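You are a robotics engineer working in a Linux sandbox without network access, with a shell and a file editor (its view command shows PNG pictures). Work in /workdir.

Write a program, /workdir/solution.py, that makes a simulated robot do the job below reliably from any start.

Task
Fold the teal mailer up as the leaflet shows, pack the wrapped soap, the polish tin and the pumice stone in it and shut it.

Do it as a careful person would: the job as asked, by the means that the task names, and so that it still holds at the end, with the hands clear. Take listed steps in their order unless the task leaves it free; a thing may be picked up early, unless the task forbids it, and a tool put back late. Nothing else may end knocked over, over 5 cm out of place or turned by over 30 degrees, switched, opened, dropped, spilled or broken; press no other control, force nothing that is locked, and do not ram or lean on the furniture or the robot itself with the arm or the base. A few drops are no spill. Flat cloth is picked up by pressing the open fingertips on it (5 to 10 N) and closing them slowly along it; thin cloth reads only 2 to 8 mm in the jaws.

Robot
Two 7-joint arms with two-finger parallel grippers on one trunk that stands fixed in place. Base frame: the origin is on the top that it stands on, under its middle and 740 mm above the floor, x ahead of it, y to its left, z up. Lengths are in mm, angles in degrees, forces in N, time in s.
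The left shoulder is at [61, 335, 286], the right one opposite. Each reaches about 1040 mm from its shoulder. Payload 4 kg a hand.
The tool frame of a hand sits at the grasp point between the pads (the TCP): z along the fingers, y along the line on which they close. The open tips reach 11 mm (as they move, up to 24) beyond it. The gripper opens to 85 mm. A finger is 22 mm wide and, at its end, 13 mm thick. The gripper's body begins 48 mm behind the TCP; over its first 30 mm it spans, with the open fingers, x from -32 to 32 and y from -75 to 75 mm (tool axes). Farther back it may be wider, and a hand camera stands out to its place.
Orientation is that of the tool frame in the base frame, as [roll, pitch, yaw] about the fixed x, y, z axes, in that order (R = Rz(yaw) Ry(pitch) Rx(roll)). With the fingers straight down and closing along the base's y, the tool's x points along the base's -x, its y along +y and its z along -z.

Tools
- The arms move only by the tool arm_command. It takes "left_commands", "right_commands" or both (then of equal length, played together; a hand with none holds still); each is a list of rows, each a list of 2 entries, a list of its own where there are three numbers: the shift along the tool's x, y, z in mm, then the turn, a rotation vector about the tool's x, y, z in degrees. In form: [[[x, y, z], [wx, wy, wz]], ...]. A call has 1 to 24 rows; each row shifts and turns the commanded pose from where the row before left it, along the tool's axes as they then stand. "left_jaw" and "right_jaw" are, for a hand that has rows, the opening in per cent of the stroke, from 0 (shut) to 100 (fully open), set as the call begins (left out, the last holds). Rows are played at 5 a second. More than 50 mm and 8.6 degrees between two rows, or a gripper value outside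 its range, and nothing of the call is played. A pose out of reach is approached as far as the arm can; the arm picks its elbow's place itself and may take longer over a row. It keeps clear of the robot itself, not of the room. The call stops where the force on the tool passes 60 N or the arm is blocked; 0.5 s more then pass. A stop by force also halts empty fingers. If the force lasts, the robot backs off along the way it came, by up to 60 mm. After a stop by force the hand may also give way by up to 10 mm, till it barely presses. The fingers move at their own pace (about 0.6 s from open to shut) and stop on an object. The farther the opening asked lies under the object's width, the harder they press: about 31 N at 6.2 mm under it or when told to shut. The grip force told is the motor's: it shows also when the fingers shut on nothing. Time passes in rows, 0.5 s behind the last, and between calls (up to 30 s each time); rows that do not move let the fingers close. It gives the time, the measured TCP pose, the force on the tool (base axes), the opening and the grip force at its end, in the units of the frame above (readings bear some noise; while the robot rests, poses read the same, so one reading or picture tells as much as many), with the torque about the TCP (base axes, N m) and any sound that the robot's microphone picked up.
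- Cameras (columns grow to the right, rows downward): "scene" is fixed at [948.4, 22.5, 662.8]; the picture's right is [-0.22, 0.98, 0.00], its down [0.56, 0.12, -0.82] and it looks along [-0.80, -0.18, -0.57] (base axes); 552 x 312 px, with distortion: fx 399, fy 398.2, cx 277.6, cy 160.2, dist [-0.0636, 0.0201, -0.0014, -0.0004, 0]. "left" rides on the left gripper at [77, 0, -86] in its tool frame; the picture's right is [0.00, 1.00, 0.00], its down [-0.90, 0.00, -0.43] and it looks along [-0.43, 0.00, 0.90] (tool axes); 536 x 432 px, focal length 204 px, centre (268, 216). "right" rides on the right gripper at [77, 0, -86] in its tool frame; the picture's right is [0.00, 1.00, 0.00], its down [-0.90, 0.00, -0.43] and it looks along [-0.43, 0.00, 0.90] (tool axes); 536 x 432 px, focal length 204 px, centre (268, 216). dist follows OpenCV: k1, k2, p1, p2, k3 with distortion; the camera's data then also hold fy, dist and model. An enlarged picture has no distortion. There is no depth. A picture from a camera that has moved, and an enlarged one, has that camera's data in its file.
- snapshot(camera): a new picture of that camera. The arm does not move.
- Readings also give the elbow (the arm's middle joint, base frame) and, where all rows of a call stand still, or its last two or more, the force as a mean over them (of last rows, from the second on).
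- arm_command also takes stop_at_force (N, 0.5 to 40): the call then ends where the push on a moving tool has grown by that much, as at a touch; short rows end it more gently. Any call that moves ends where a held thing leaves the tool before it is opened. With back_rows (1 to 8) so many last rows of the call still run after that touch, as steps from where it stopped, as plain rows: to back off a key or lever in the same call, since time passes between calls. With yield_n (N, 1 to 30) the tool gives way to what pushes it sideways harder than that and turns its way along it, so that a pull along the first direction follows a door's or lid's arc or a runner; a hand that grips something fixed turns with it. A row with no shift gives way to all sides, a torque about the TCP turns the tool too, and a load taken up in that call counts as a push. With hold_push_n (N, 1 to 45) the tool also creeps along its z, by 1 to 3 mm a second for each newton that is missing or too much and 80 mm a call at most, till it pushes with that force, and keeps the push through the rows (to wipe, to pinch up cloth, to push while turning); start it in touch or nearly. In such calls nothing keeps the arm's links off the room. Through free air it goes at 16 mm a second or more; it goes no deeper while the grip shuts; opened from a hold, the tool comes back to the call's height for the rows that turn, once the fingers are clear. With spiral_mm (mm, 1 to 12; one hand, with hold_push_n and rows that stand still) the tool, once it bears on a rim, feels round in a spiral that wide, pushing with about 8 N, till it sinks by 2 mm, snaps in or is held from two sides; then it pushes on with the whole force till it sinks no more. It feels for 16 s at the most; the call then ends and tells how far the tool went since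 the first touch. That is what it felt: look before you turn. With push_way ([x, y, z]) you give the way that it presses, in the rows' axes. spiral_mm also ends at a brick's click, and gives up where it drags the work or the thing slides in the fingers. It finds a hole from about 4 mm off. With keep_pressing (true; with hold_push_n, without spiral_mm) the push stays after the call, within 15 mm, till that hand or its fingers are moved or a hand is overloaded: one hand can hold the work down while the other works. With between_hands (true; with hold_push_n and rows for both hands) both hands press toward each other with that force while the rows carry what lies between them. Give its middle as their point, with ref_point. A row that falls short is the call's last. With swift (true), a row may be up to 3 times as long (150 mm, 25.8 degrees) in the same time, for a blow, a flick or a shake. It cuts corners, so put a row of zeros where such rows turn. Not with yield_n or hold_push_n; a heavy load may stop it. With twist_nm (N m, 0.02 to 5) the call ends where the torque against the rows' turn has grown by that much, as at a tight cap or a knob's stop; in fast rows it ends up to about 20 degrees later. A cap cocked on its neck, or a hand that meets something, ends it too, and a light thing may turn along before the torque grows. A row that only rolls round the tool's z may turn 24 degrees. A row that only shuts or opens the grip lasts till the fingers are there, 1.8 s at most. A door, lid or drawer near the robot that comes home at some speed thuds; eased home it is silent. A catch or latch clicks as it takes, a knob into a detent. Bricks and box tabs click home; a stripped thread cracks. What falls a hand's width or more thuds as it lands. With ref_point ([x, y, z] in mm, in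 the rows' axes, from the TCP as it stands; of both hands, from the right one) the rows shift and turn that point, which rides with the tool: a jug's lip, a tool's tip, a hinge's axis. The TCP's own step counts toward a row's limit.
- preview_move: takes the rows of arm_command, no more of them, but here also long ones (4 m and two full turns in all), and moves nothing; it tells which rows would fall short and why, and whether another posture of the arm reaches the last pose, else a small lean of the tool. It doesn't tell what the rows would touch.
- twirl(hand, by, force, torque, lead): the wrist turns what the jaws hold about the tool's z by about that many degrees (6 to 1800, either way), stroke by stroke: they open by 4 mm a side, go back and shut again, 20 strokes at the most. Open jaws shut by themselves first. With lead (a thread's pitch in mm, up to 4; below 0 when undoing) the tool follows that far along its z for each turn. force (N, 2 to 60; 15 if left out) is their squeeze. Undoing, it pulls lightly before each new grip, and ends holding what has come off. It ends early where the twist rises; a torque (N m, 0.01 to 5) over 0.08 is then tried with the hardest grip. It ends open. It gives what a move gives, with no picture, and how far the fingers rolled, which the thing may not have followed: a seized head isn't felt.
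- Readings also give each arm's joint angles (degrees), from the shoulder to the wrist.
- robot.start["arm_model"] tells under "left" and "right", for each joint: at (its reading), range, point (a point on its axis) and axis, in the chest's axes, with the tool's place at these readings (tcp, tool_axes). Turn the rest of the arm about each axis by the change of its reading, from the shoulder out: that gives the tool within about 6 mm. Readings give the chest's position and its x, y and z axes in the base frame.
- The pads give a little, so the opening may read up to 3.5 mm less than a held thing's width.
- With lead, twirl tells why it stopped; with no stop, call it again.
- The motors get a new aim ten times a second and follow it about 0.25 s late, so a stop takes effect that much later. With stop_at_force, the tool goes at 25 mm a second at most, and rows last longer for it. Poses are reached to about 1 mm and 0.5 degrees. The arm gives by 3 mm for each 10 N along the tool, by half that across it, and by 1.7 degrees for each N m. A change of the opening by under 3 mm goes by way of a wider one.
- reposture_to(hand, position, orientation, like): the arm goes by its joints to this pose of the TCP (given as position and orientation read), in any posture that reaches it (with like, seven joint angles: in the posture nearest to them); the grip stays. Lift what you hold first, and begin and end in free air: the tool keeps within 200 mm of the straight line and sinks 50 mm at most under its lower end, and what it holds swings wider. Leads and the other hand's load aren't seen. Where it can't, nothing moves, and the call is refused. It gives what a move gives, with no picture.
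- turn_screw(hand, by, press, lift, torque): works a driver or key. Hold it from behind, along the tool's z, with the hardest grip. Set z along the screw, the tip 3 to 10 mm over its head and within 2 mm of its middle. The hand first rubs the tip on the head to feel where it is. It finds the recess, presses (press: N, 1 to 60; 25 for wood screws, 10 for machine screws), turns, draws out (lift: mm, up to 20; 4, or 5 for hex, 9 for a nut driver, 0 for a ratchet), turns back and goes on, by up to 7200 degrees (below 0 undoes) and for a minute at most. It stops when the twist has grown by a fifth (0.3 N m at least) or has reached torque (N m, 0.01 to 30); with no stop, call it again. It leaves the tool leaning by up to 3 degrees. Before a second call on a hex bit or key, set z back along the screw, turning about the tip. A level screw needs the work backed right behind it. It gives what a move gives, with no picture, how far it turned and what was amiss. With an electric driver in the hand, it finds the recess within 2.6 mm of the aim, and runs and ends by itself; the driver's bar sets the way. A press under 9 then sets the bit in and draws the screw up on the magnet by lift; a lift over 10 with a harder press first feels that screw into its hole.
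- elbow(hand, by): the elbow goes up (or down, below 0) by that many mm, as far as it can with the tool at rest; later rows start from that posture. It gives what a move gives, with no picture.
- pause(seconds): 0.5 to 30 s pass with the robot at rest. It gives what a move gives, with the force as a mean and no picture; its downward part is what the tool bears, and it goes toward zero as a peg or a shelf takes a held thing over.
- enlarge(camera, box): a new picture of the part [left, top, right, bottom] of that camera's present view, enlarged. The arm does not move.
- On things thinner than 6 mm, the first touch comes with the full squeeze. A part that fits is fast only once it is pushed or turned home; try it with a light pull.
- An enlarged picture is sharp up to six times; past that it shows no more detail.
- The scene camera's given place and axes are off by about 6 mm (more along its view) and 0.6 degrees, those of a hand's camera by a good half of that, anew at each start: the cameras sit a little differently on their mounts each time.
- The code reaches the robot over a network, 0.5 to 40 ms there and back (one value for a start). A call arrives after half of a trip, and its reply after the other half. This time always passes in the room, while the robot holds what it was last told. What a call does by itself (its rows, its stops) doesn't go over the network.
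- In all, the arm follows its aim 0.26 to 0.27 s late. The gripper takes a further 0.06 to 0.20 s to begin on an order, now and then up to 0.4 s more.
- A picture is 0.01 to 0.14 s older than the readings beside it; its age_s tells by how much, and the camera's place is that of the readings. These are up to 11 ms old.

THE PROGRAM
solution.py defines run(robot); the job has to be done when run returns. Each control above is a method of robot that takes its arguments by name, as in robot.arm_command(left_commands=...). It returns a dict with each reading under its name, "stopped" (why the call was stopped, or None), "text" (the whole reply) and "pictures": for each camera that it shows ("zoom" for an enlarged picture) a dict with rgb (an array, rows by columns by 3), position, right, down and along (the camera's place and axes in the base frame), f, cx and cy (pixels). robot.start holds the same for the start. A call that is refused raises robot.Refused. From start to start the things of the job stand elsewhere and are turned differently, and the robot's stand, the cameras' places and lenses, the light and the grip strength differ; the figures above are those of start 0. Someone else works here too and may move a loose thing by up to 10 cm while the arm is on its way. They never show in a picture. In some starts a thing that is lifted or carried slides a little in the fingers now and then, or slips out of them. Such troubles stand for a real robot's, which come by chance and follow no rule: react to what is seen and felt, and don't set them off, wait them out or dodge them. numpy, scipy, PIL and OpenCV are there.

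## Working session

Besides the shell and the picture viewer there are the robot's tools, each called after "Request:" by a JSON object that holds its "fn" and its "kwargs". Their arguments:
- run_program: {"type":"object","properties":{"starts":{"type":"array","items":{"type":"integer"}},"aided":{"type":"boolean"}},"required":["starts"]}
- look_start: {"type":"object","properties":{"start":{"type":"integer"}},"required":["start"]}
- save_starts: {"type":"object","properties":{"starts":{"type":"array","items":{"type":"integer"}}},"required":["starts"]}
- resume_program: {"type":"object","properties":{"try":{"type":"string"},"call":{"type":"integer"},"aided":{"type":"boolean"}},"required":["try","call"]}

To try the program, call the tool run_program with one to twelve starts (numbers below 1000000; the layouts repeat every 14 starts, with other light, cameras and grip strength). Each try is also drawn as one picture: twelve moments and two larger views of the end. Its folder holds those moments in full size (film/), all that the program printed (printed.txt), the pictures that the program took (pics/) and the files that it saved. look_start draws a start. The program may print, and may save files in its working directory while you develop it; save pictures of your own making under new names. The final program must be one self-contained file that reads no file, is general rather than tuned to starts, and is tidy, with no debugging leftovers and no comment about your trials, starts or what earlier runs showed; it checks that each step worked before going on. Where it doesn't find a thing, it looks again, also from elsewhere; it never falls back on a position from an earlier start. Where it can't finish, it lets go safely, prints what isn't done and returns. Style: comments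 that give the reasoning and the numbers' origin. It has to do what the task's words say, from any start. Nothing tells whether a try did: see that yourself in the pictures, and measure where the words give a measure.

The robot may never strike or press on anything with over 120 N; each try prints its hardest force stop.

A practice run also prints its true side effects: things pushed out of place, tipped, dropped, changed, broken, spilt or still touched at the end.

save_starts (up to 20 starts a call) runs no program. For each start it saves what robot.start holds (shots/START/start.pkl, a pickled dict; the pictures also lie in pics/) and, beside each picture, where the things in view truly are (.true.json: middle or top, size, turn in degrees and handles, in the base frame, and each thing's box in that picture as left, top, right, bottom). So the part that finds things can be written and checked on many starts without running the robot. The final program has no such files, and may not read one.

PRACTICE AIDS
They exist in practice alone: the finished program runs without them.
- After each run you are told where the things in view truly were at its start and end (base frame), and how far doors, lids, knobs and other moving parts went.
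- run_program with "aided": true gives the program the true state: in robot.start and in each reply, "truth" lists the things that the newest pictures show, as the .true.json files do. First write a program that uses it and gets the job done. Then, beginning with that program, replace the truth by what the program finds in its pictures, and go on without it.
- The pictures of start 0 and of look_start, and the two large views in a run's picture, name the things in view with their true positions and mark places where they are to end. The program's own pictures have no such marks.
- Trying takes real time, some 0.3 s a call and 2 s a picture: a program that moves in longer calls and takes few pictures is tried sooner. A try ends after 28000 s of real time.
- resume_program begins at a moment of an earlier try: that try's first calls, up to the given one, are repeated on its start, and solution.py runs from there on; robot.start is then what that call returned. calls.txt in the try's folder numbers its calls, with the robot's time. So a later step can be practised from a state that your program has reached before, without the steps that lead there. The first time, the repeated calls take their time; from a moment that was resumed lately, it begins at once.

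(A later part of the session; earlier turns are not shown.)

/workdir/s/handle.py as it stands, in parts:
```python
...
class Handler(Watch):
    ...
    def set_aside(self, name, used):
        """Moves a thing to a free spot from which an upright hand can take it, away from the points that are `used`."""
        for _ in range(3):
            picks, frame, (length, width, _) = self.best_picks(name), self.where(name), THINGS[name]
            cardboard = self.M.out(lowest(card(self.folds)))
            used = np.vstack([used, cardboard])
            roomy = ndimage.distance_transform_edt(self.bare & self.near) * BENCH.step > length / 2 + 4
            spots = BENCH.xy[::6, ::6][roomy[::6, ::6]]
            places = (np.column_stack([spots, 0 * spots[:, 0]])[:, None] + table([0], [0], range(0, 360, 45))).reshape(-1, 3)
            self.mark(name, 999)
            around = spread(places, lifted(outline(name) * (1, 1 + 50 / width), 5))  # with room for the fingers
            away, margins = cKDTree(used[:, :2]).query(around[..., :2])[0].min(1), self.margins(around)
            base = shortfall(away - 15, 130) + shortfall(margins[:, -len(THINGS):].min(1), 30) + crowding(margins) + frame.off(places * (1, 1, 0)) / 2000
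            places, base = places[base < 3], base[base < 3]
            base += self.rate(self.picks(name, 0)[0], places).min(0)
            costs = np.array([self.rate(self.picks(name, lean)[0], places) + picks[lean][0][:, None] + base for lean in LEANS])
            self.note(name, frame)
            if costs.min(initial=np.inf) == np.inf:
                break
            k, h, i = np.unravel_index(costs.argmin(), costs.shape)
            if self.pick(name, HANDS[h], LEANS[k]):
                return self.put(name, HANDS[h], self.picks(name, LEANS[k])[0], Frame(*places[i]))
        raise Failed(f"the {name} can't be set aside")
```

```bash
cd /workdir && cat s/geo.py s/rig.py
```

```text
"""Folds the teal mailer, packs the soap, the polish tin and the pumice stone, and shuts it.

The mailer's frame has its origin under the middle of the floor panel, u along the floor's length and
v toward the lid. Lengths are in mm, angles in degrees, forces in N.

A crease springs back: it rests at about 0.6 of the angle that it was held at. So every flap is folded
far beyond its place. One hand does that while the other holds the card. The hands are bulky and the
arms stand close to the work, so before each step a planner chooses where the mailer is to lie, which
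hand works and how both are turned. The cameras then fit a model of the card to its teal outline.
"""
import contextlib
import functools
import itertools
from types import SimpleNamespace

import cv2
import numpy as np
from scipy import ndimage
from scipy.spatial import cKDTree
from scipy.spatial.transform import Rotation

U, V, Z = np.eye(3)
HANDS = ("left", "right")


class Failed(Exception):
    """A step did not work."""


def sn(a):
    return np.sin(np.radians(a))


def cs(a):
    return np.cos(np.radians(a))


def size(v):
    return np.linalg.norm(v, axis=-1)


def unit(v):
    return np.asarray(v, float) / size(v)[..., None]


def bearing(v):
    return np.degrees(np.arctan2(v[1], v[0]))


def heading(deg):
    return np.array([cs(deg), sn(deg), 0])


def rot(axis, deg):
    x, y, z = unit(axis)
    k = np.array([[0, -z, y], [z, 0, -x], [-y, x, 0]])
    return np.eye(3) + sn(deg) * k + (1 - cs(deg)) * k @ k


def wrap(deg):
    return (deg + 180) % 360 - 180


def ramp(values, zero, one):
    return np.clip((values - zero) / (one - zero), 0, 1)


def other(hand):
    return HANDS[hand == "left"]


def shifted(pose, by):
    return pose[0] + by, pose[1]


def lifted(points, z):
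    points = np.asarray(points, float)
    return np.concatenate([points, np.full(points.shape[:-1] + (1,), z)], -1)


def thinned(points, step):
    return points[np.unique((points / step).round(), axis=0, return_index=True)[1]]


def table(*columns):
    """All combinations, one in each row."""
    return np.array(list(itertools.product(*columns)), float).reshape(-1, len(columns))


class Frame:
    """A place and a turn on the bench."""

    def __init__(self, x, y, yaw):
        self.c, self.yaw, self.R, self.row = np.array([x, y, 0.0]), yaw, rot(Z, yaw), np.array([[x, y, yaw]], float)

    def out(self, p):
        return np.asarray(p, float) @ self.R.T + self.c

    def inv(self, p):
        return (np.asarray(p, float) - self.c) @ self.R

    def pose(self, pose):
        return self.out(pose[0]), self.R @ pose[1]

    def local(self, pose):
        return self.inv(pose[0]), self.R.T @ pose[1]

    def toward(self, goal):
        """Places on the straight way to another frame."""
        way = goal.row - self.row
        way[0, 2] = wrap(way[0, 2])
        return self.row + np.linspace(0, 1, 2 + int(self.off(goal.row)[0] / 20))[:, None] * way

    def off(self, places):
        """About how far a corner of the box is from where it would be at these places."""
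        return size(places[:, :2] - self.c[:2]) + 2 * abs(wrap(places[:, 2] - self.yaw))


def spins(places):
    """Many frames at once are `places`: rows of x, y and yaw."""
    c, s = cs(places[:, 2]), sn(places[:, 2])
    return np.stack([c, -s, 0 * c, s, c, 0 * c, 0 * c, 0 * c, 0 * c + 1], 1).reshape(-1, 3, 3)


def spread(places, points):
    return points @ spins(places).transpose(0, 2, 1) + lifted(places[:, None, :2], 0)


# --------------------------------------------------------------- the mailer
def mirrored(half):
    return half + [(-u, v) for u, v in half[::-1]]


# The blank, measured in pictures; the card is 3 mm thick. name: (parent, point on the crease, axis, outline)
# The floor's own angle tips it up about the back crease. Each end strip is outer wall, top and inner wall.
PANELS = {
    "floor": (None, (0, 56.5), -U, mirrored([(103.5, -56.5), (103.5, 56.5)])),
    "front": ("floor", (0, -56.5), -U, mirrored([(11, -116.5), (100, -116.5), (100, -56.5)])),
    "back": ("floor", (0, 56.5), U, mirrored([(100, 56.5), (100, 117.5)])),
    "lid": ("back", (0, 117.5), U, mirrored([(92, 117.5), (92, 226.5)])),
    "tuck": ("lid", (0, 226.5), U, mirrored([(87, 226.5), (87, 268), (83, 277), (75, 280.5)])),
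}
EAR = [(100, 59.5), (151, 59.5), (151, 98.5), (126, 113), (100, 114)]
for side in (1, -1):
    for flap, carrier, crease, outline in (
        ("front ear", "front", 100, [(u, -v) for u, v in EAR]),
        ("back ear", "back", 100, EAR),
        ("outer", "floor", 103.5, [(103.5, -57), (164, -57), (164, 57), (103.5, 57)]),
        ("top", ("outer", side), 164, [(164, -54), (170.5, -53), (170.5, 53), (164, 54)]),
        ("inner", ("top", side), 170.5, [(170.5, -53), (229, -50), (229, 50), (170.5, 53)]),
        ("wing", "lid", 92, [(92, 120), (108, 124), (126, 141), (143, 166), (143, 201), (92, 219)]),
    ):
        PANELS[flap, side] = (carrier, (side * crease, 0), -side * V, [(side * u, v) for u, v in outline])


def along_outline(corners, step):
    corners = np.asarray(corners, float)
    return np.vstack([np.linspace(a, b, max(1, int(size(b - a) / step)), endpoint=False)
                      for a, b in zip(corners, np.roll(corners, -1, 0))])


def depth_in(corners, points):
    polygon = np.asarray(corners, np.float32)
    return np.array([cv2.pointPolygonTest(polygon, (float(u), float(v)), True) for u, v in points])


def face_of(corners, step=14):
    spans = [np.arange(a + step / 2, b, step) for a, b in zip(np.min(corners, 0), np.max(corners, 0))]
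    inside = table(*spans)
    return lifted(np.vstack([along_outline(corners, step / 2), inside[depth_in(corners, inside) > 0]]), 1.5)


def rim_of(corners):
    points = along_outline(corners, 6)
    ahead = np.roll(points, -1, 0) - points
    return np.stack([lifted(points + ahead / 2, 0), lifted(points + ahead / 2, 3), lifted(points + ahead, 0)], 1)


FACES = {name: face_of(panel[3]) for name, panel in PANELS.items()}
RIMS = {name: rim_of(panel[3]) for name, panel in PANELS.items()}
CORNERS = {name: np.vstack([lifted(panel[3], 0), lifted(panel[3], 3)]) for name, panel in PANELS.items()}


def placed(folds):
    """For each panel, the (R, t) that carries it from the flat blank to where the fold angles put it."""
    moves = {None: (np.eye(3), folds.get("slide", 0) * V)}
    for name, (parent, pivot, axis, _) in PANELS.items():
        R, t = moves[parent]
        pivot = np.array([*pivot, 1.5])
        Q = R @ rot(axis, folds[name]) if folds.get(name) else R
        moves[name] = Q, R @ pivot + t - Q @ pivot
    return {name: moves[name] for name in PANELS}


def folded(points, folds):
    return [points[name] @ R.T + t for name, (R, t) in placed(folds).items()]


def card(folds):
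    return np.vstack(folded(FACES, folds))


# -------------------------------------------------------------- the gripper
def tip_z(width):
    """How far the tips reach beyond the TCP: they swing on 57 mm links."""
    return np.sqrt(57.15 ** 2 - (width / 2 - 5.5) ** 2) - 32.9


def tool(camera, forward=0, side=0):
    """Fingers down, camera toward that azimuth; then the wrist leans to -v and to +u."""
    x = heading(camera)
    return rot(U, forward) @ rot(V, side) @ np.column_stack([x, np.cross(-Z, x), -Z])


def tips_at(point, R, width):
    """The pose that puts the middle between the fingertips on a point."""
    return np.asarray(point, float) - R[:, 2] * tip_z(width), R


def pad_at(point, R, width, toward):
    """The pose that puts the tip of one pad, the one on the side `toward`, on a point."""
    return tips_at(np.asarray(point, float) - R[:, 1] * np.sign(R[:, 1] @ toward) * width / 2, R, width)


FINGERS = 8  # so many of the hull's boxes are the fingers


def hull(width):
    """The hand as boxes (x0, x1, y0, y1, z0, z1) in the tool frame, measured in pictures of it."""
    h, t = width / 2, tip_z(width)
    half = [(-11, 11, h, h + 6, t - 37, t), (-11, 11, h, h + 15, t - 44, t - 7),
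            (-11, 11, h, h + 21, t - 44, t - 20), (-11, 11, h, h + 27, t - 44, t - 33),
            (-11, 11, h + 10, h + 31, t - 57, t - 44), (-15, 15, 0.6 * h + 2, h + 13, -48, t - 44),
            (-19, 19, 0, 0.6 * h + 20, -70, -48), (-16, 16, 57, 75, -92, -35), (-14, 14, 30, 60, -92, -78)]
    boxes = [b for x0, x1, y0, y1, z0, z1 in half for b in ((x0, x1, y0, y1, z0, z1), (x0, x1, -y1, -y0, z0, z1))]
    return np.array(boxes + [(-30, 30, -30, 30, -75, -48), (-38, 38, -38, 38, -150, -75), (-58, -38, -14, 14, -115, -75),
                             (38, 91, -13, 13, -108, -72), (38, 85, -43, 43, -165, -130), (-44, 44, -44, 44, -340, -150)], float)


# The edges of one finger, from the tip of its pad's face; it lies toward +y, and its back slopes by 22 degrees.
FINGER = np.array([(x, y, -z) for x in (-11, -4, 4, 11) for z in np.arange(0, 52, 3.5)
                   for y in (0, np.interp(z, (0, 7, 51), (6.5, 13, 31)))])
SHUT = np.vstack([FINGER, FINGER * (1, -1, 1)])


def touching(name, folds, at, R, shape):
    """Where a shape that is turned by R just touches a panel's outer face, opposite the blank's point `at`."""
    Q, t = placed(folds)[name]
    local = shape @ R.T @ Q
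    depth = depth_in(PANELS[name][3], local[:, :2] + at)
    return Q @ (*at, -local[depth >= min(-1, depth.max()), 2].max()) + t


def gap(pose, boxes, points):
    """Least distance from points to the boxes of a hand; below 0 inside."""
    p = (points - pose[0]) @ pose[1]
    p = p[(abs(p[:, :2]).max(1) < 125) & (p[:, 2] < 70)]
    d = np.maximum(boxes[:, None, 0::2] - p, p - boxes[:, None, 1::2])
    return (size(np.maximum(d, 0)) + np.minimum(d.max(2), 0)).min(initial=30)


def points_on(boxes, shares=(0, 1)):
    return boxes[:, None, 0::2] + table(shares, shares, shares) * (boxes[:, None, 1::2] - boxes[:, None, 0::2])


@functools.cache
def skin_at(width):
    return thinned(np.vstack([*points_on(hull(width)[:-6]), *points_on(hull(width)[-6:], (0, 0.5, 1))]), 5)


def skin(pose, width):
    """Points all over a hand."""
    return skin_at(round(width)) @ pose[1].T + pose[0]


# ----------------------------------------------------------------- the arms
UPPER_ARM, FOREARM, WRIST = 421, 314, 310  # shoulder to elbow to wrist to TCP, from the arm model
MAST_PLATE = np.array([(-30, 75, -30, 30, 50, 95)])  # a camera mast has its foot at the origin; this juts out of it


def from_mast(points):
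    """The level distance from the mast's middle, which leans back. Nothing may get behind it."""
    return np.hypot(np.maximum(0, points[..., 0] + 20 + 0.13 * points[..., 2]), points[..., 1])


def joints(shoulder, p, R):
    """Elbow and wrist for tool poses, with the elbow at its highest."""
    wrist = p - WRIST * R[..., 2]
    span, ahead = size(wrist - shoulder)[..., None], unit(wrist - shoulder)
    along = np.minimum(UPPER_ARM, (UPPER_ARM ** 2 - FOREARM ** 2 + span ** 2) / (2 * span))
    up = np.sqrt(np.maximum(0, UPPER_ARM ** 2 - along ** 2))
    return shoulder + along * ahead + up * unit(Z - ahead * ahead[..., 2:]), wrist


def links(shoulder, p, R):
    """Points along the middle of the arm, from the shoulder to the gripper's body."""
    chain = np.broadcast_arrays(shoulder, *joints(shoulder, p, R), p - 150 * R[..., 2])
    return np.concatenate([np.linspace(a, b, n, axis=-2) for a, b, n in zip(chain, chain[1:], (9, 8, 4))], -2)


def slack(shoulder, p, R):
    """How far poses are from the arm's limits, in mm or half degrees; below 0 out of reach.

    The elbow's stop keeps the wrist 245 mm from the shoulder, the wrist bends by 117 degrees, and
    the last joint has its stop where the camera points to the inside of that bend."""
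    elbow, wrist = joints(shoulder, p, R)
    span, fore = size(wrist - shoulder), unit(wrist - elbow)
    bend = np.degrees(np.arccos(np.clip((fore * R[..., 2]).sum(-1), -1, 1)))
    inside = 0.15 * (shoulder - wrist) * (1, 1, 0) / span[..., None] - fore
    roll = abs(np.degrees(np.arctan2((inside * R[..., 1]).sum(-1), (inside * R[..., 0]).sum(-1))))
    return np.minimum(np.minimum(span - 258, 722 - span), np.minimum(2 * (110 - bend), roll - 15))


def tube(a, b, radius):
    across = np.linalg.svd([b - a])[2][1:]
    return (np.linspace(a, b, 12)[:, None] + radius * np.array([heading(t)[:2] for t in range(0, 360, 30)]) @ across).reshape(-1, 3)


def between(start, path, mm, deg):
    """Poses along a path, no more than so many mm and degrees apart."""
    (p, R), out = start, []
    for q, Q in path:
        turn = Rotation.from_matrix(R.T @ Q).as_rotvec()
        n = max(1, int(np.ceil(max(size(q - p) / mm, np.degrees(size(turn)) / deg) - 1e-6)))
        shares = np.arange(1, n + 1)[:, None] / n
        out += zip(p + (q - p) * shares, R @ Rotation.from_rotvec(turn * shares).as_matrix())
        p, R = q, Q
    return out


def as_rows(start, poses):
    return [[(R.T @ (q - p)).tolist(), Rotation.from_matrix(R.T @ Q).as_rotvec(degrees=True).tolist()]
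            for (p, R), (q, Q) in zip([start] + poses, poses)]


class Rig:
    """The robot, driven by poses in the base frame.

    `aim` is the pose that each hand was last told, `trail` its way since it was last in free air, and
    `loaded` the hand with one of the goods."""

    def __init__(self, robot):
        self.robot, self.now, self.heard, self.loaded = robot, robot.start, "", None
        self.chest = np.array(robot.start["chest axes"], float), np.array(robot.start["chest position"], float)
        self.shoulder = {}
        for hand in HANDS:
            points = self.chain(hand)[0]
            self.shoulder[hand] = np.array([*points[0, :2], points[1, 2]])
        self.aim = {hand: self.pose(hand) for hand in HANDS}
        self.trail = {hand: [] for hand in HANDS}

    def pose(self, hand):
        turn = Rotation.from_euler("xyz", self.now[hand + "_orientation"], degrees=True)
        return np.array(self.now[hand + "_position"], float), turn.as_matrix()

    def force(self, hand):
        return np.array(self.now[hand + "_ft_force"], float)

    def width(self, hand):
        return float(np.clip(self.now[hand + "_width"], 0, 85))

    def chain(self, hand):
        """Where the joints are now, and their axes."""
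        model = self.robot.start["arm_model"][hand]
        R, t, points, axes = self.chest[0].T, self.chest[1], [], []
        for point, axis, turn in zip(model["point"], model["axis"], np.subtract(self.now[hand + "_joint angles"], model["at"])):
            points.append(R @ point + t)
            axes.append(R @ axis)
            R = R @ rot(axis, turn)
            t = points[-1] - R @ point
        return np.array(points), np.array(axes)

    def parts(self, camera):
        """The robot as that camera may see it: convex clouds of points."""
        parts = [tube(Z * 0, Z * 55, 52), tube(np.array([-25, 0, 55]), np.array([-115, 0, 700]), 30), *points_on(MAST_PLATE)]
        for hand in HANDS:
            (p, R), boxes, points = self.pose(hand), hull(self.width(hand)), self.chain(hand)[0]
            spine = [self.shoulder[hand] * (1, 1, 0), self.shoulder[hand], points[3], points[5], p - 150 * R[:, 2]]
            parts += [tube(a, b, 52) for a, b in zip(spine, spine[1:3 if hand == camera else 5])]
            parts += list(points_on(boxes[:-5 if hand == camera else -1]) @ R.T + p)
        return parts

    def call(self, name, **arguments):
        try:
            self.now = {**self.now, **getattr(self.robot, name)(**arguments)}
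        except self.robot.Refused as refusal:
            raise Failed(f"the robot refused: {refusal}") from refusal
        self.heard += self.now["text"]
        return self.now

    def move(self, paths, mm=45, deg=8, jaws=None, **options):
        """Follows a path with one hand or both; `jaws` are openings in mm. False if it ended at an awaited touch."""
        poses = {hand: between(self.aim[hand], path, mm, deg) for hand, path in paths.items()}
        count = max(map(len, poses.values()))
        poses = {hand: p + p[-1:] * (count - len(p)) for hand, p in poses.items()}
        jaws = {hand + "_jaw": float(np.clip(width / 0.85, 0, 100)) for hand, width in (jaws or {}).items()}
        for first in range(0, count, 24):
            part = {hand: p[first:first + 24] for hand, p in poses.items()}
            rows = {hand + "_commands": as_rows(self.aim[hand], p) for hand, p in part.items()}
            stopped = self.call("arm_command", **rows, **jaws, **options)["stopped"]
            played = int(stopped.split("row ")[1].split()[0]) - 1 if stopped and "row " in stopped else 24
            for hand, p in part.items():
                self.aim[hand] = p[-1]
                self.trail[hand] += p[:played]
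            if stopped or "out of reach" in self.now["text"]:
                idle = {hand: [self.aim[hand]] for hand in HANDS if hand not in paths}
                self.aim = {hand: self.pose(hand) for hand in HANDS}  # a stop also ends the other hand's push
                if stopped and "held thing" in stopped and self.loaded not in paths:
                    # Spread fingers that come off the card read like a grip that lets go. Grips on card are checked by their width.
                    if idle:
                        self.move(idle, 5)
                    return self.move({hand: p[min(count - 1, first + played):] for hand, p in poses.items()}, mm, deg, **options)
                if stopped and "held thing" not in stopped and "stop_at_force" in options:
                    return False
                raise Failed(stopped or "a pose was out of reach")
            jaws = {}
        return True

    def shift(self, hand, by, **options):
        return self.move({hand: [shifted(self.aim[hand], by)]}, **options)

    def jaws(self, hand, width, rows=3):
        self.move({hand: [self.aim[hand]] * rows}, jaws={hand: width})

    def bear(self, hand, force):
        """Lowers or lifts a hand till it bears down with that force; the arm gives 0.3 mm a newton. Gives the way that it took."""
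        way = 0 * Z
        for _ in range(8):
            missing = force - self.force(hand)[2]
            if abs(missing) < 3:
                return way
            step = -Z * np.clip(missing, -30, 30) * 0.28
            self.shift(hand, step)
            way = way + step
        if force > 5 and self.force(hand)[2] < force / 2:
            raise Failed("there is nothing to bear on")
        return way

    def reaches(self, hand, path):
        """Asks the robot whether its arm can follow a path from where it is."""
        poses = between(self.aim[hand], path, 1000, 100)
        poses = [poses[i] for i in np.unique(np.linspace(0, len(poses) - 1, 24).round().astype(int))]
        try:
            return "fall short" not in self.robot.preview_move(**{hand + "_commands": as_rows(self.aim[hand], poses)})["text"]
        except self.robot.Refused:
            return False

    def settle(self, hand):
        """In free air: takes out what a stop has left between the aim and the real pose."""
        goal = self.aim[hand]
        for _ in range(3):
            p, R = self.pose(hand)
            if size(p - goal[0]) < 2.2 and Rotation.from_matrix(R.T @ goal[1]).magnitude() < np.radians(1.1):
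                return
            if size(self.force(hand)) > 12:
                break
            self.aim[hand] = p, R
            self.move({hand: [goal]})
        raise Failed("the arm was held up on its way")

    def unwind(self):
        """Turns the hands till their last joints are in the middle of their range."""
        paths = {}
        for hand, (p, R) in self.aim.items():
            needed = -self.now[hand + "_joint angles"][6] * np.sign(self.chain(hand)[1][6, 2])
            turn = needed + wrap(bearing(p - self.shoulder[hand]) - bearing(R[:, 0]) - needed)
            paths[hand] = [(p, rot(Z, turn * i / 4) @ R) for i in range(1, 5)]
        self.move(paths)
        for hand in HANDS:
            self.straighten(hand)

    def flipped(self, hand):
        """A wrist that has been straight may come out of it bent the wrong way, with the forearm half turned."""
        turn, bend = self.now[hand + "_joint angles"][4:6]
        return abs(turn) > 110 or bend < -15

    def straighten(self, hand):
        """Long moves twist the upper arm and let the elbow sink. Lifts it; high up, also undoes half turns of the arm."""
        if abs(self.now[hand + "_joint angles"][2]) > 12:
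            self.call("elbow", hand=hand, by=300)
        turn, bend, twist, elbow, forearm, wrist, roll = self.now[hand + "_joint angles"]
        if (abs(twist) > 50 or self.flipped(hand)) and self.aim[hand][0][2] > 240:
            with contextlib.suppress(Failed):
                self.call("reposture_to", hand=hand, position=self.now[hand + "_position"], orientation=self.now[hand + "_orientation"],
                          like=[wrap(turn - twist), abs(bend), 0, elbow, 0, abs(wrist), wrap(roll + forearm)])
            self.aim[hand] = self.pose(hand)
```

```bash
cd /workdir && sed -i 's/self.picks(name, 0)/self.picks(name, LEANS[0])/' s/handle.py && cat s/plan.py s/watch.py
```

```text
# ----------------------------------------------------------------- planning
# What hands and card keep clear of: its height, how much it leans away, the least margin, the margin beyond that which
# costs nothing, and the cost of coming closer than the least. The neighbours' boards are low, but rods up to 150 mm
# stand on them. Goods that are in the way can be set aside.
OBSTACLES = {
    "feet": (350, 0, 8, 25, np.inf), "mast": (900, 0, 8, 25, np.inf), "mast's foot": (95, 0, 5, 20, np.inf),
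    "leaflets": (900, 0.4, 5, 20, np.inf), "boards": (35, 0, 3, 15, np.inf), "rods": (165, 0, 0, 25, 1.5),
    **{name: (18, 0, 3, 12, 1.2) for name in THINGS},
}
TOP, LEAN, LEAST, AMPLE, PRICE = np.array(list(OBSTACLES.values()), np.float32).T
LOAD = np.array([(-50, 50, -30, 30, -5, 45)])  # any of the goods in the jaws, as a box in the tool frame


def shortfall(margin, ample):
    """The cost of a margin: none if it is ample, 1 at 0, endless below."""
    return np.where(margin < 0, np.inf, np.maximum(0, 1 - margin / ample) ** 2)


def crowding(margins):
    return np.where(margins < 0, PRICE, np.minimum(PRICE / 2, 1) * np.maximum(0, 1 - margins / AMPLE) ** 2).sum(-1)


def lowest(points):
    """All obstacles stand on the bench, so that only the lowest point over each spot counts."""
    return thinned(points[np.argsort(points[:, 2])], (10, 10, 1e4))


def stacked(poses):
    return np.array([p for p, _ in poses]), np.array([R for _, R in poses])


def arm_gap(a, b):
    """The distance between the middles of two arms, less their 50 mm radius. The grippers are left to hand_gap."""
    apart = size(a[..., :, None, :] - b[..., None, :, :])
    apart[..., -3:, -3:] = np.inf
    return apart.min((-1, -2)) - 100


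def hand_gap(a, a_width, b, b_width):
    if size((a[0] - 80 * a[1][:, 2]) - (b[0] - 80 * b[1][:, 2])) > 290:
        return 30
    return min(gap(a, hull(a_width), skin(b, b_width)), gap(b, hull(b_width), skin(a, a_width)))


class Option:
    """One way for a hand to do a step. Each frame is a pose on the work, the opening, and the folds that it makes.

    The first frame is in free air. `grip` names the hold that the option takes, if any."""

    def __init__(self, frames, cost=0, choice=None, grip=None):
        self.frames, self.cost, self.choice, self.grip = frames, np.full(2, 1.0) * cost, choice, grip
        self.p, self.R = stacked([frame[0] for frame in frames])

    def cloud(self):
        return lowest(np.vstack([skin(pose, width) for pose, width, _ in self.frames]))

    def at(self, places):
        return spread(places, self.p), spins(places)[:, None] @ self.R

    def poses(self, frame):
        return [frame.pose(pose) for pose, _, _ in self.frames]


def options(frames, cost, grip=lambda c: None, **choices):
    """An option for each combination of the choices; its frames, cost and grip are functions of the combination."""
    combinations = [SimpleNamespace(**dict(zip(choices, values))) for values in itertools.product(*choices.values())]
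    return [Option(frames(c), cost(c), c, grip(c)) for c in combinations]


class Space:
    """What stands where, and which places, poses and paths have room."""

    def __init__(self, rig):
        self.rig, self.M, self.folds, self.things = rig, None, {}, {}
        self.grips, self.tried = dict.fromkeys(HANDS), []
        self.normal, self.edge, self.bare = U, np.inf, None
        self.beside = np.full(BENCH.shape + (len(OBSTACLES),), 999, np.float32)
        plate = np.maximum(MAST_PLATE[0, 0:4:2] - BENCH.xy, BENCH.xy - MAST_PLATE[0, 1:4:2]).max(-1)
        self.mark("feet", np.min([size(BENCH.xy - s[:2]) for s in rig.shoulder.values()], 0) - 50)
        self.mark("mast", from_mast(lifted(BENCH.xy, 50)) - 22)
        self.mark("mast's foot", np.minimum(size(BENCH.xy) - 52, plate))
        # Until the bench has been looked at, the hands stay high and ahead.
        self.mark("leaflets", BENCH.xy[..., 0] - 170)
        self.mark("rods", -1)

    def mark(self, name, distance):
        self.beside[..., list(OBSTACLES).index(name)] = distance

    def note(self, name, frame):
        """Notes where one of the goods lies on the bench; None while it doesn't."""
        self.things[name] = frame
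        self.mark(name, footprint(name, frame.inv(lifted(BENCH.xy, 0))) if frame else 999)

    def depth(self, points):
        """How far in from the bench's edge."""
        return self.edge - points[..., :2] @ self.normal[:2]

    def margins(self, points):
        z = np.float32(points[..., 2:])
        return np.maximum(BENCH.read(self.beside, points) + z * LEAN, z - TOP).min(-2, initial=999) - LEAST

    def card_margins(self, places, points):
        flat, raised = (self.margins(spread(places, lowest(points[(points[:, 2] < 6) == low]))) for low in (True, False))
        flat[:, :3] = np.maximum(flat[:, :3], AMPLE[:3] / 2)  # flat card slides under the robot's feet
        return np.minimum(flat, raised)

    def arm(self, hand, p, R):
        return links(self.rig.shoulder[hand], p, R)

    def arm_margins(self, hand, p, R):
        """From the arm's limits, between its links and the mast, and from the sector behind its shoulder."""
        shoulder = self.rig.shoulder[hand]
        outward = np.degrees(np.arctan2((p[..., 1] - shoulder[1]) * np.sign(shoulder[1]), p[..., 0] - shoulder[0]))
        return np.stack([slack(shoulder, p, R), from_mast(self.arm(hand, p, R)).min(-1) - 78, 4 * (118 - abs(outward - 12))], -1)

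    def rate(self, option, places):
        """What an option costs each hand at each place, from the arm's limits and from what stands around."""
        p, R = option.at(places)
        costs = np.array([shortfall(self.arm_margins(hand, p, R).min(1), 30).sum(1) for hand in HANDS])
        some = np.isfinite(costs).any(0)
        costs[:, some] += crowding(self.margins(spread(places[some], option.cloud)))
        return costs + option.cost[:, None]

    def regrasp(self, option):
        return np.array([0.25 * bool(option.grip and option.grip != self.grips[hand]) for hand in HANDS])[:, None]

    def places(self):
        """Where the mailer may be brought, cheapest first, with the cost of that. The flat blank can't be turned."""
        if self.folds.get("front", 0) < 45:
            places = self.M.row + table(range(-150, 151, 15), range(-150, 151, 15), [0])
            costs = 0.8 + self.M.off(places) / 200
        else:
            depth, along, turn = table(range(20, 220, 13), range(-480, 481, 24), range(-60, 61, 15)).T
            centres = np.outer(self.edge - depth, self.normal) + np.outer(along, np.cross(Z, self.normal))
            places = np.column_stack([centres[:, :2], bearing(self.normal) + 90 + turn])
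            costs = 0.35 + self.M.off(places) / 700
        return places[np.argsort(costs)], np.sort(costs)

    def choose(self, works, holds, give=5, overhang=0, shared=None, spacing=np.inf, reluctance=0):
        """The cheapest place of the mailer, hand, working option and holding option.

        The hand's body may push flaps aside by `give` mm, and the floor may jut over the bench's edge by `overhang`.
        The hold lasts for the first `shared` frames; the hands should be within `spacing` of each other in u."""
        rest = card(self.folds)
        moved = [state[size(state - rest) > 4] for state in (card({**self.folds, **folds}) for _, _, folds in works[0].frames)]
        moving, held = thinned(np.vstack(moved), 6), thinned(np.vstack([rest, *moved[:shared]]), 6)

        @functools.cache
        def fitting(option):
            """What it costs on the card itself."""
            if option in works:
                margin = min(gap(pose, hull(width)[FINGERS:], card({**self.folds, **folds})) for pose, width, folds in option.frames) + give - 1.5
                cost = 4 - margin / 2 if -1.5 * give < margin < 0 else shortfall(margin, 5 + give)  # at need, flaps give farther
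                return cost + 0.5 * self.tried.count(option.choice)
            return shortfall(gap(option.frames[-1][0], hull(option.frames[-1][1])[FINGERS:], held) - 1.5, 5)

        @functools.cache
        def together(work, hold):
            least = 30
            for pose, width, _ in sorted(work.frames[:shared], key=lambda frame: size(frame[0][0] - hold.p[-1]))[:5]:
                least = min(least, hand_gap(pose, width, *hold.frames[-1][:2])) if least > 6 else least
            return shortfall(least - 6, 20) + ((work.p[0, 0] - hold.p[-1, 0]) / spacing) ** 2

        def rated(group, places, limit):
            costs = np.full((len(group), 2, len(places)), np.inf)
            for i, option in enumerate(group):
                if option.cost.min() < limit:
                    costs[i] = self.rate(option, places) + self.regrasp(option)
                    costs[i] += fitting(option) if costs[i].min() < limit else np.inf
            return costs

        best = SimpleNamespace(cost=np.inf)
        cheapest = sum(min(option.cost.min() for option in group) for group in (works, holds) if group)
        places, moves = self.places()
        batches = [(self.M.row, np.zeros(1))] + [(places[i:i + 400], moves[i:i + 400] + reluctance) for i in range(0, len(places), 400)]
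        for places, base in batches:
            if base[0] + cheapest > best.cost - 0.15:
                break
            stays, support = base[0] == 0, self.depth(spread(places, CORNERS["floor"])).min(1) + overhang - 8
            base = base + shortfall(support, 14) + crowding(self.card_margins(places, moving if stays else np.vstack([rest, moving])))
            places, base = (values[base + cheapest < best.cost] for values in (places, base))
            if not len(places):
                continue
            limit = best.cost - base.min()
            work_costs = rated(works, places, limit) + base
            hold_costs = rated(holds, places, best.cost - work_costs.min())[:, ::-1] if holds and work_costs.min() < best.cost else 0 * base[None, None]
            bounds = work_costs.min(0) + hold_costs.min(0)
            for h, i in zip(*np.unravel_index(np.argsort(bounds, None)[:40], bounds.shape)):
                if bounds[h, i] >= best.cost:
                    break
                hand, place = HANDS[h], self.M if stays else Frame(*places[i])
                if not holds:
                    best = SimpleNamespace(cost=bounds[h, i], place=place, hand=hand, work=works[work_costs[:, h, i].argmin()], hold=None)
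                    break
                costs = work_costs[:, h, i, None] + hold_costs[:, h, i]
                for w, k in zip(*np.unravel_index(np.argsort(costs, None)[:300], costs.shape)):
                    if costs[w, k] >= best.cost:
                        break
                    cost = costs[w, k] + together(works[w], holds[k])
                    if cost < best.cost:
                        mine, theirs = self.arm(hand, *works[w].at(place.row)), self.arm(other(hand), *holds[k].at(place.row))
                        crossed = (theirs[0, -1, -1, 1] - mine[0, :shared, -1, 1]) * (1, -1)[h]
                        cost += shortfall(arm_gap(mine[0, :shared], theirs[0, -1]).min() - 10, 50) + max(0, crossed.max()) / 70
                    if cost < best.cost:
                        best = SimpleNamespace(cost=cost, place=place, hand=hand, work=works[w], hold=holds[k])
        if best.cost == np.inf:
            raise Failed("there is no room for it")
        best.moving = moving
        return best

    def free(self, hand, path, width, care):
        """Whether a hand gets along a path with that share of its margins. Near the ends it may be as close to things as it is there."""
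        rig, partner = self.rig, other(hand)
        poses = [rig.aim[hand]] + between(rig.aim[hand], path, 30, 10)
        p, R = stacked(poses)
        boxes = np.vstack([hull(width), LOAD]) if rig.loaded == hand else hull(width)
        points = np.vstack([skin_at(round(width)), *points_on(boxes[-1:])])

        def kept(margins, ample):
            margins = np.reshape(margins, (len(p), -1))
            near = [margins[end] - 2 + np.maximum(0, size(p - p[end]) - 100)[:, None] / 4 for end in (0, -1)]
            return (margins >= np.minimum(ample * care, np.minimum(*near))).all()

        if not (kept(self.arm_margins(hand, p, R), 5) and kept(self.margins(points @ R.transpose(0, 2, 1) + p[:, None]), 12)
                and kept(arm_gap(self.arm(hand, p, R), self.arm(partner, *rig.aim[partner])), 15)
                and (rig.loaded != hand or kept(self.depth(p), 25))):
            return False
        cardboard = self.M.out(card(self.folds)) if self.M else np.zeros((0, 3))
        return kept([(gap(pose, boxes, cardboard), hand_gap(pose, width, rig.aim[partner], rig.width(partner))) for pose in poses], 15)

    def ways(self, hand, goal):
        """Paths to a pose: draw back, swing round the shoulder at some height, come in."""
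        foot = self.rig.shoulder[hand] * (1, 1, 0)

        def raised(pose, height, backward):
            way = -pose[1][:, 2] if backward else Z
            return shifted(pose, way * max(0, height - pose[0][2]) / way[2])

        def polar(pose):
            p, R = pose
            around, camera = bearing(p - foot), bearing(R[:, 0] - R[:, 2] * R[2, 0] / (R[2, 2] - 1))
            lean = Rotation.from_matrix(R @ tool(camera).T).as_rotvec()
            return np.array([around, size((p - foot)[:2]), p[2], wrap(camera - around), *lean])

        yield [goal]
        for bulge, height, back, into in itertools.product((0, 80, -70, 170), (130, 190, 250, 320), (1, 0), (1, 0)):
            a, b = raised(self.rig.aim[hand], height, back), raised(goal, height, into)
            if not bulge:
                yield [a, b, goal]
            swing = []
            for share in (0.2, 0.4, 0.6, 0.8):
                around, far, z, turn, *lean = polar(a) + share * (polar(b) - polar(a))
                swing.append((foot + heading(around) * (far + bulge * sn(180 * share)) + Z * z,
                              Rotation.from_rotvec(lean).as_matrix() @ tool(around + turn)))
            yield [a, *swing, b, goal]

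    def travel(self, hand, poses, width=None):
        """Takes a hand through free air to the first of some poses, in a posture from which it can follow the rest."""
        rig, jaws = self.rig, None if width is None else {hand: width}
        up = [shifted(rig.aim[hand], Z * max(0, 270 - rig.aim[hand][0][2]))]
        if rig.flipped(hand) and self.free(hand, up, rig.width(hand), 0.3) and rig.reaches(hand, up):
            rig.move({hand: up})
            rig.straighten(hand)
        paths = (path for care in (1, 0.3) for path in self.ways(hand, poses[0]) if self.free(hand, path, rig.width(hand) if width is None else width, care))
        path = next((path for path in itertools.islice(paths, 4) if rig.reaches(hand, path[:-1] or path)), [])
        if path[:-1]:
            rig.move({hand: path[:-1]}, jaws=jaws)
            rig.straighten(hand)
        if not (path and rig.reaches(hand, poses)):
            raise Failed(f"the {hand} hand finds no way")
        rig.move({hand: poses[:1]}, jaws=jaws)
        rig.settle(hand)
        rig.straighten(hand)
        rig.trail[hand] = [poses[0]]

    def go_to_best(self, hand, places, height, costs):
        """Takes a hand, upright and at that height, to the cheapest of some places that it finds a way to."""
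        upright = Option([((Z * height, tool(0)), 85, {})])
        costs = costs + self.rate(upright, places)[HANDS.index(hand)]
        for _ in range(4):
            i = costs.argmin()
            if costs[i] == np.inf:
                break
            try:
                return self.travel(hand, upright.poses(Frame(*places[i])))
            except Failed:
                costs[Frame(*places[i]).off(places) < 90] = np.inf
        raise Failed(f"the {hand} hand finds no free place")

    def make_way(self, hand, poses, room=190):
        """Parks a hand, unless it is clear of the poses that the other one is about to take."""
        rig, partner = self.rig, other(hand)
        p, R = stacked([rig.aim[partner]] + between(rig.aim[partner], poses, 60, 30))
        theirs = cKDTree(np.vstack([p, *self.arm(partner, p, R)]))

        def distance(p, R):
            return theirs.query(np.concatenate([p[:, None], self.arm(hand, p, R)[:, 4:]], 1))[0].min(1)

        if distance(*stacked([rig.aim[hand]]))[0] > room and rig.aim[hand][0][2] > 100:
            return
        around, far, turn = table(range(-75, 76, 15), (370, 440, 510), (-60, 0, 60)).T
        places = np.column_stack([rig.shoulder[hand][:2] + np.column_stack([far * cs(around), far * sn(around)]), around + turn])
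        p = lifted(places[:, :2], 270)
        costs = 6 * np.maximum(0, 1 - distance(p, spins(places) @ tool(0)) / (room + 70))
        costs += (size(p - rig.aim[hand][0]) + abs(wrap(places[:, 2] - bearing(rig.aim[hand][1][:, 0])))) / 900
        if self.M:  # out of the scene camera's way
            sight = cKDTree(np.linspace(self.M.c, rig.robot.start["pictures"]["scene"]["position"], 30))
            costs += 0.6 * np.maximum(0, 1 - sight.query(p + 80 * Z)[0] / 220)
        self.go_to_best(hand, places, 270, costs)


# ------------------------------------------------------------------ looking
class Watch(Space):
    """Keeps what is known of the mailer and the goods up to date."""

    def __init__(self, rig):
        super().__init__(rig)
        self.mounts, self.tints, self.views = {camera: np.zeros(6) for camera in (*HANDS, "scene")}, {}, []
        self.scene, self.near, self.locked = self.view("scene", rig.robot.start["pictures"]["scene"]), None, set()

    def view(self, camera, picture):
        return View(camera, picture, self.mounts[camera], self.rig.parts(camera))

    def snap(self, camera):
        return self.view(camera, self.rig.robot.snapshot(camera=camera)["pictures"][camera])

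    def zoom(self, point, mm):
        """The scene camera's picture of so many mm round a point."""
        shape = np.array(self.scene.teal.shape[::-1])
        half = np.minimum(shape / 2, shape / shape[1] * mm * self.scene.f[0] / max(1, self.scene.depth(point)))
        middle = np.clip(self.scene.project(point), half, shape - half)
        box = np.concatenate([middle - half, middle + half]).astype(int).tolist()
        return self.view("scene", self.rig.robot.enlarge(camera="scene", box=box)["pictures"]["zoom"])

    def peer(self, hand, target, turn, height):
        """A picture of a point, from as near as the hand gets to that side of it (0 is the far one)."""
        azimuth = bearing(target - self.rig.shoulder[hand]) + turn
        ideal = Frame(*(target + heading(azimuth) * (height - 130) / 2)[:2], azimuth)
        places = ideal.row + table(range(-300, 301, 30), range(-300, 301, 30), (-20, 0, 20))
        costs = ideal.off(places) / 200
        best = Frame(*places[(costs + self.rate(Option([((Z * height, tool(0)), 85, {})]), places)[HANDS.index(hand)]).argmin()])
        self.make_way(other(hand), [best.pose((Z * height, tool(0)))])
        self.go_to_best(hand, places, height, costs)
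        return self.snap(hand)

    def round_trip(self, target, height):
        """Pictures of a point from three sides by each hand, and from the scene camera."""
        views = []
        for hand, turn in itertools.product(HANDS, (80, 0, -80)):
            with contextlib.suppress(Failed):
                views.append(self.peer(hand, target, turn * (1 if hand == "left" else -1), height + abs(turn) * 0.7))
        return views + [self.snap("scene")]

    def survey(self):
        """Finds the blank, calibrates the cameras on it, and charts the bench and the goods."""
        def most_teal():
            teal = ndimage.uniform_filter(blend(self.views, [view.teal for view in self.views], BENCH, 0)[0], 260 // BENCH.step)
            teal[BENCH.xy[..., 0] < 60] = 0  # the leaflet, which is teal too, stands behind the mast
            return lifted(BENCH.xy.reshape(-1, 2)[teal.argmax()] if teal.max() > 0.1 else (300, 0), 0)

        self.views += [self.snap(camera) for camera in self.mounts]
        self.rig.unwind()
        self.views += self.round_trip(most_teal(), 205)
        # The cameras' tolerances are the robot's data: along the view they are worse.
        mounts = [(mount, np.array([6, 6, 10, 0.6, 0.6, 0.6]) * (1 if camera == "scene" else 0.6)) for camera, mount in self.mounts.items()]
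        M, _, share = fit(self.views[-7:], search(self.views[-7:], most_teal(), {}, 130, range(0, 360, 10))[0], {}, 12, mounts=mounts)
        if share < 0.7:
            self.views = []
            raise Failed("the flat blank was not found")
        self.M = M
        self.tints = {camera: bench_tint([view for view in self.views if view.camera == camera], M) for camera in self.mounts}
        self.normal, self.edge, self.bare, taken = bench_layout(self.views, self.tints, M)
        # The goods lie within reach of the blank. The leaflets stand in a row, 482 mm from the edge.
        self.near = (size(BENCH.xy - M.c[:2]) < 560) & (self.depth(BENCH.xy) > 15) & (self.depth(BENCH.xy) < 465)
        for name in THINGS:
            self.note(name, find(self.views, [likeness(view, name, self.tints) for view in self.views], name, BENCH, self.near)[0])
            its = footprint(name, self.things[name].inv(lifted(BENCH.xy, 0))) < 24
            taken, self.bare = taken & ~its, self.bare | its
        # A neighbour's board reaches to the back of the bench, also where the arms hide it.
        along = ((BENCH.xy @ np.cross(Z, self.normal)[:2] + 1200) / 6).astype(int)
        taken = ndimage.binary_opening(taken) & (self.depth(BENCH.xy) < 450)
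        taken |= (np.bincount(along.ravel(), taken.ravel()) > 20)[along] & (self.depth(BENCH.xy) > 0)
        for name in ("boards", "rods"):
            self.mark(name, ndimage.distance_transform_edt(~taken) * BENCH.step - 2)
        self.mark("leaflets", 482 - self.depth(BENCH.xy))
        self.bare &= ~taken

    def look(self, *hands, states=({},)):
        """Fits the mailer to new pictures. `states` are the folds that it may have by now, the expected ones first."""
        self.views = [self.snap(hand) for hand in hands] + [self.zoom(self.M.out((0, 40, 30)), 250)]
        self.rig.trail.update({hand: [self.rig.aim[hand]] for hand in hands})
        expected = {**self.folds, **states[0]}

        def fitted(M, doubt):
            folds = likeliest(self.views, M, expected, states)
            return fit(self.views, M, folds, doubt, {name: 4 for name in folds if name not in self.locked})

        M, folds, share = fitted(self.M, 4)
        if share < 0.65:  # it may have been moved, by up to 100 mm
            guess = search(self.views, self.M.c, expected, 132, self.M.yaw + np.arange(-40, 41, 8))[0]
            M, folds, share = max((M, folds, share), fitted(guess, 8), key=lambda result: result[2])
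        self.share = share
        if share < 0.5:
            raise Failed("the mailer is not to be made out")
        self.M, self.folds = M, folds

    def reassess(self):
        """After a failure the mailer may lie elsewhere, and any flap may stand at any angle. Looks from all round."""
        views, folds, angles = self.round_trip(self.M.out((0, 40, 0)), 260), self.folds, range(-35, 106, 7)
        changes = [[{"back": a, "lid": b} for a in angles[5:] for b in angles], [{"front": a} for a in angles[5:]], [{"tuck": a} for a in angles]]
        for s in (1, -1):
            changes.append([{("outer", s): a, ("top", s): b, ("inner", s): b} for a in angles[5:-2] for b in angles[5:-2:2]])
            changes += [[{(flap, s): a} for a in angles] for flap in ("wing", "back ear", "front ear")]
        guess = search(views, self.M.c, folds, 132, self.M.yaw + np.arange(-40, 41, 8))[0]
        M = min((fit(views, frame, folds, 8)[0] for frame in (self.M, guess)), key=lambda frame: mismatch(views, frame, folds))
        for count in (2, len(changes)):  # the large panels first
            for states in changes[:count]:
                if not self.locked & set(states[0]):
                    folds = likeliest(views, M, folds, [{}, *states], 1)
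            M, folds, share = fit(views, M, folds, 6, {name: 5 for name in folds if name not in self.locked})
        self.share = share
        if share > 0.4:
            self.views, self.M, self.folds = views, M, folds
```

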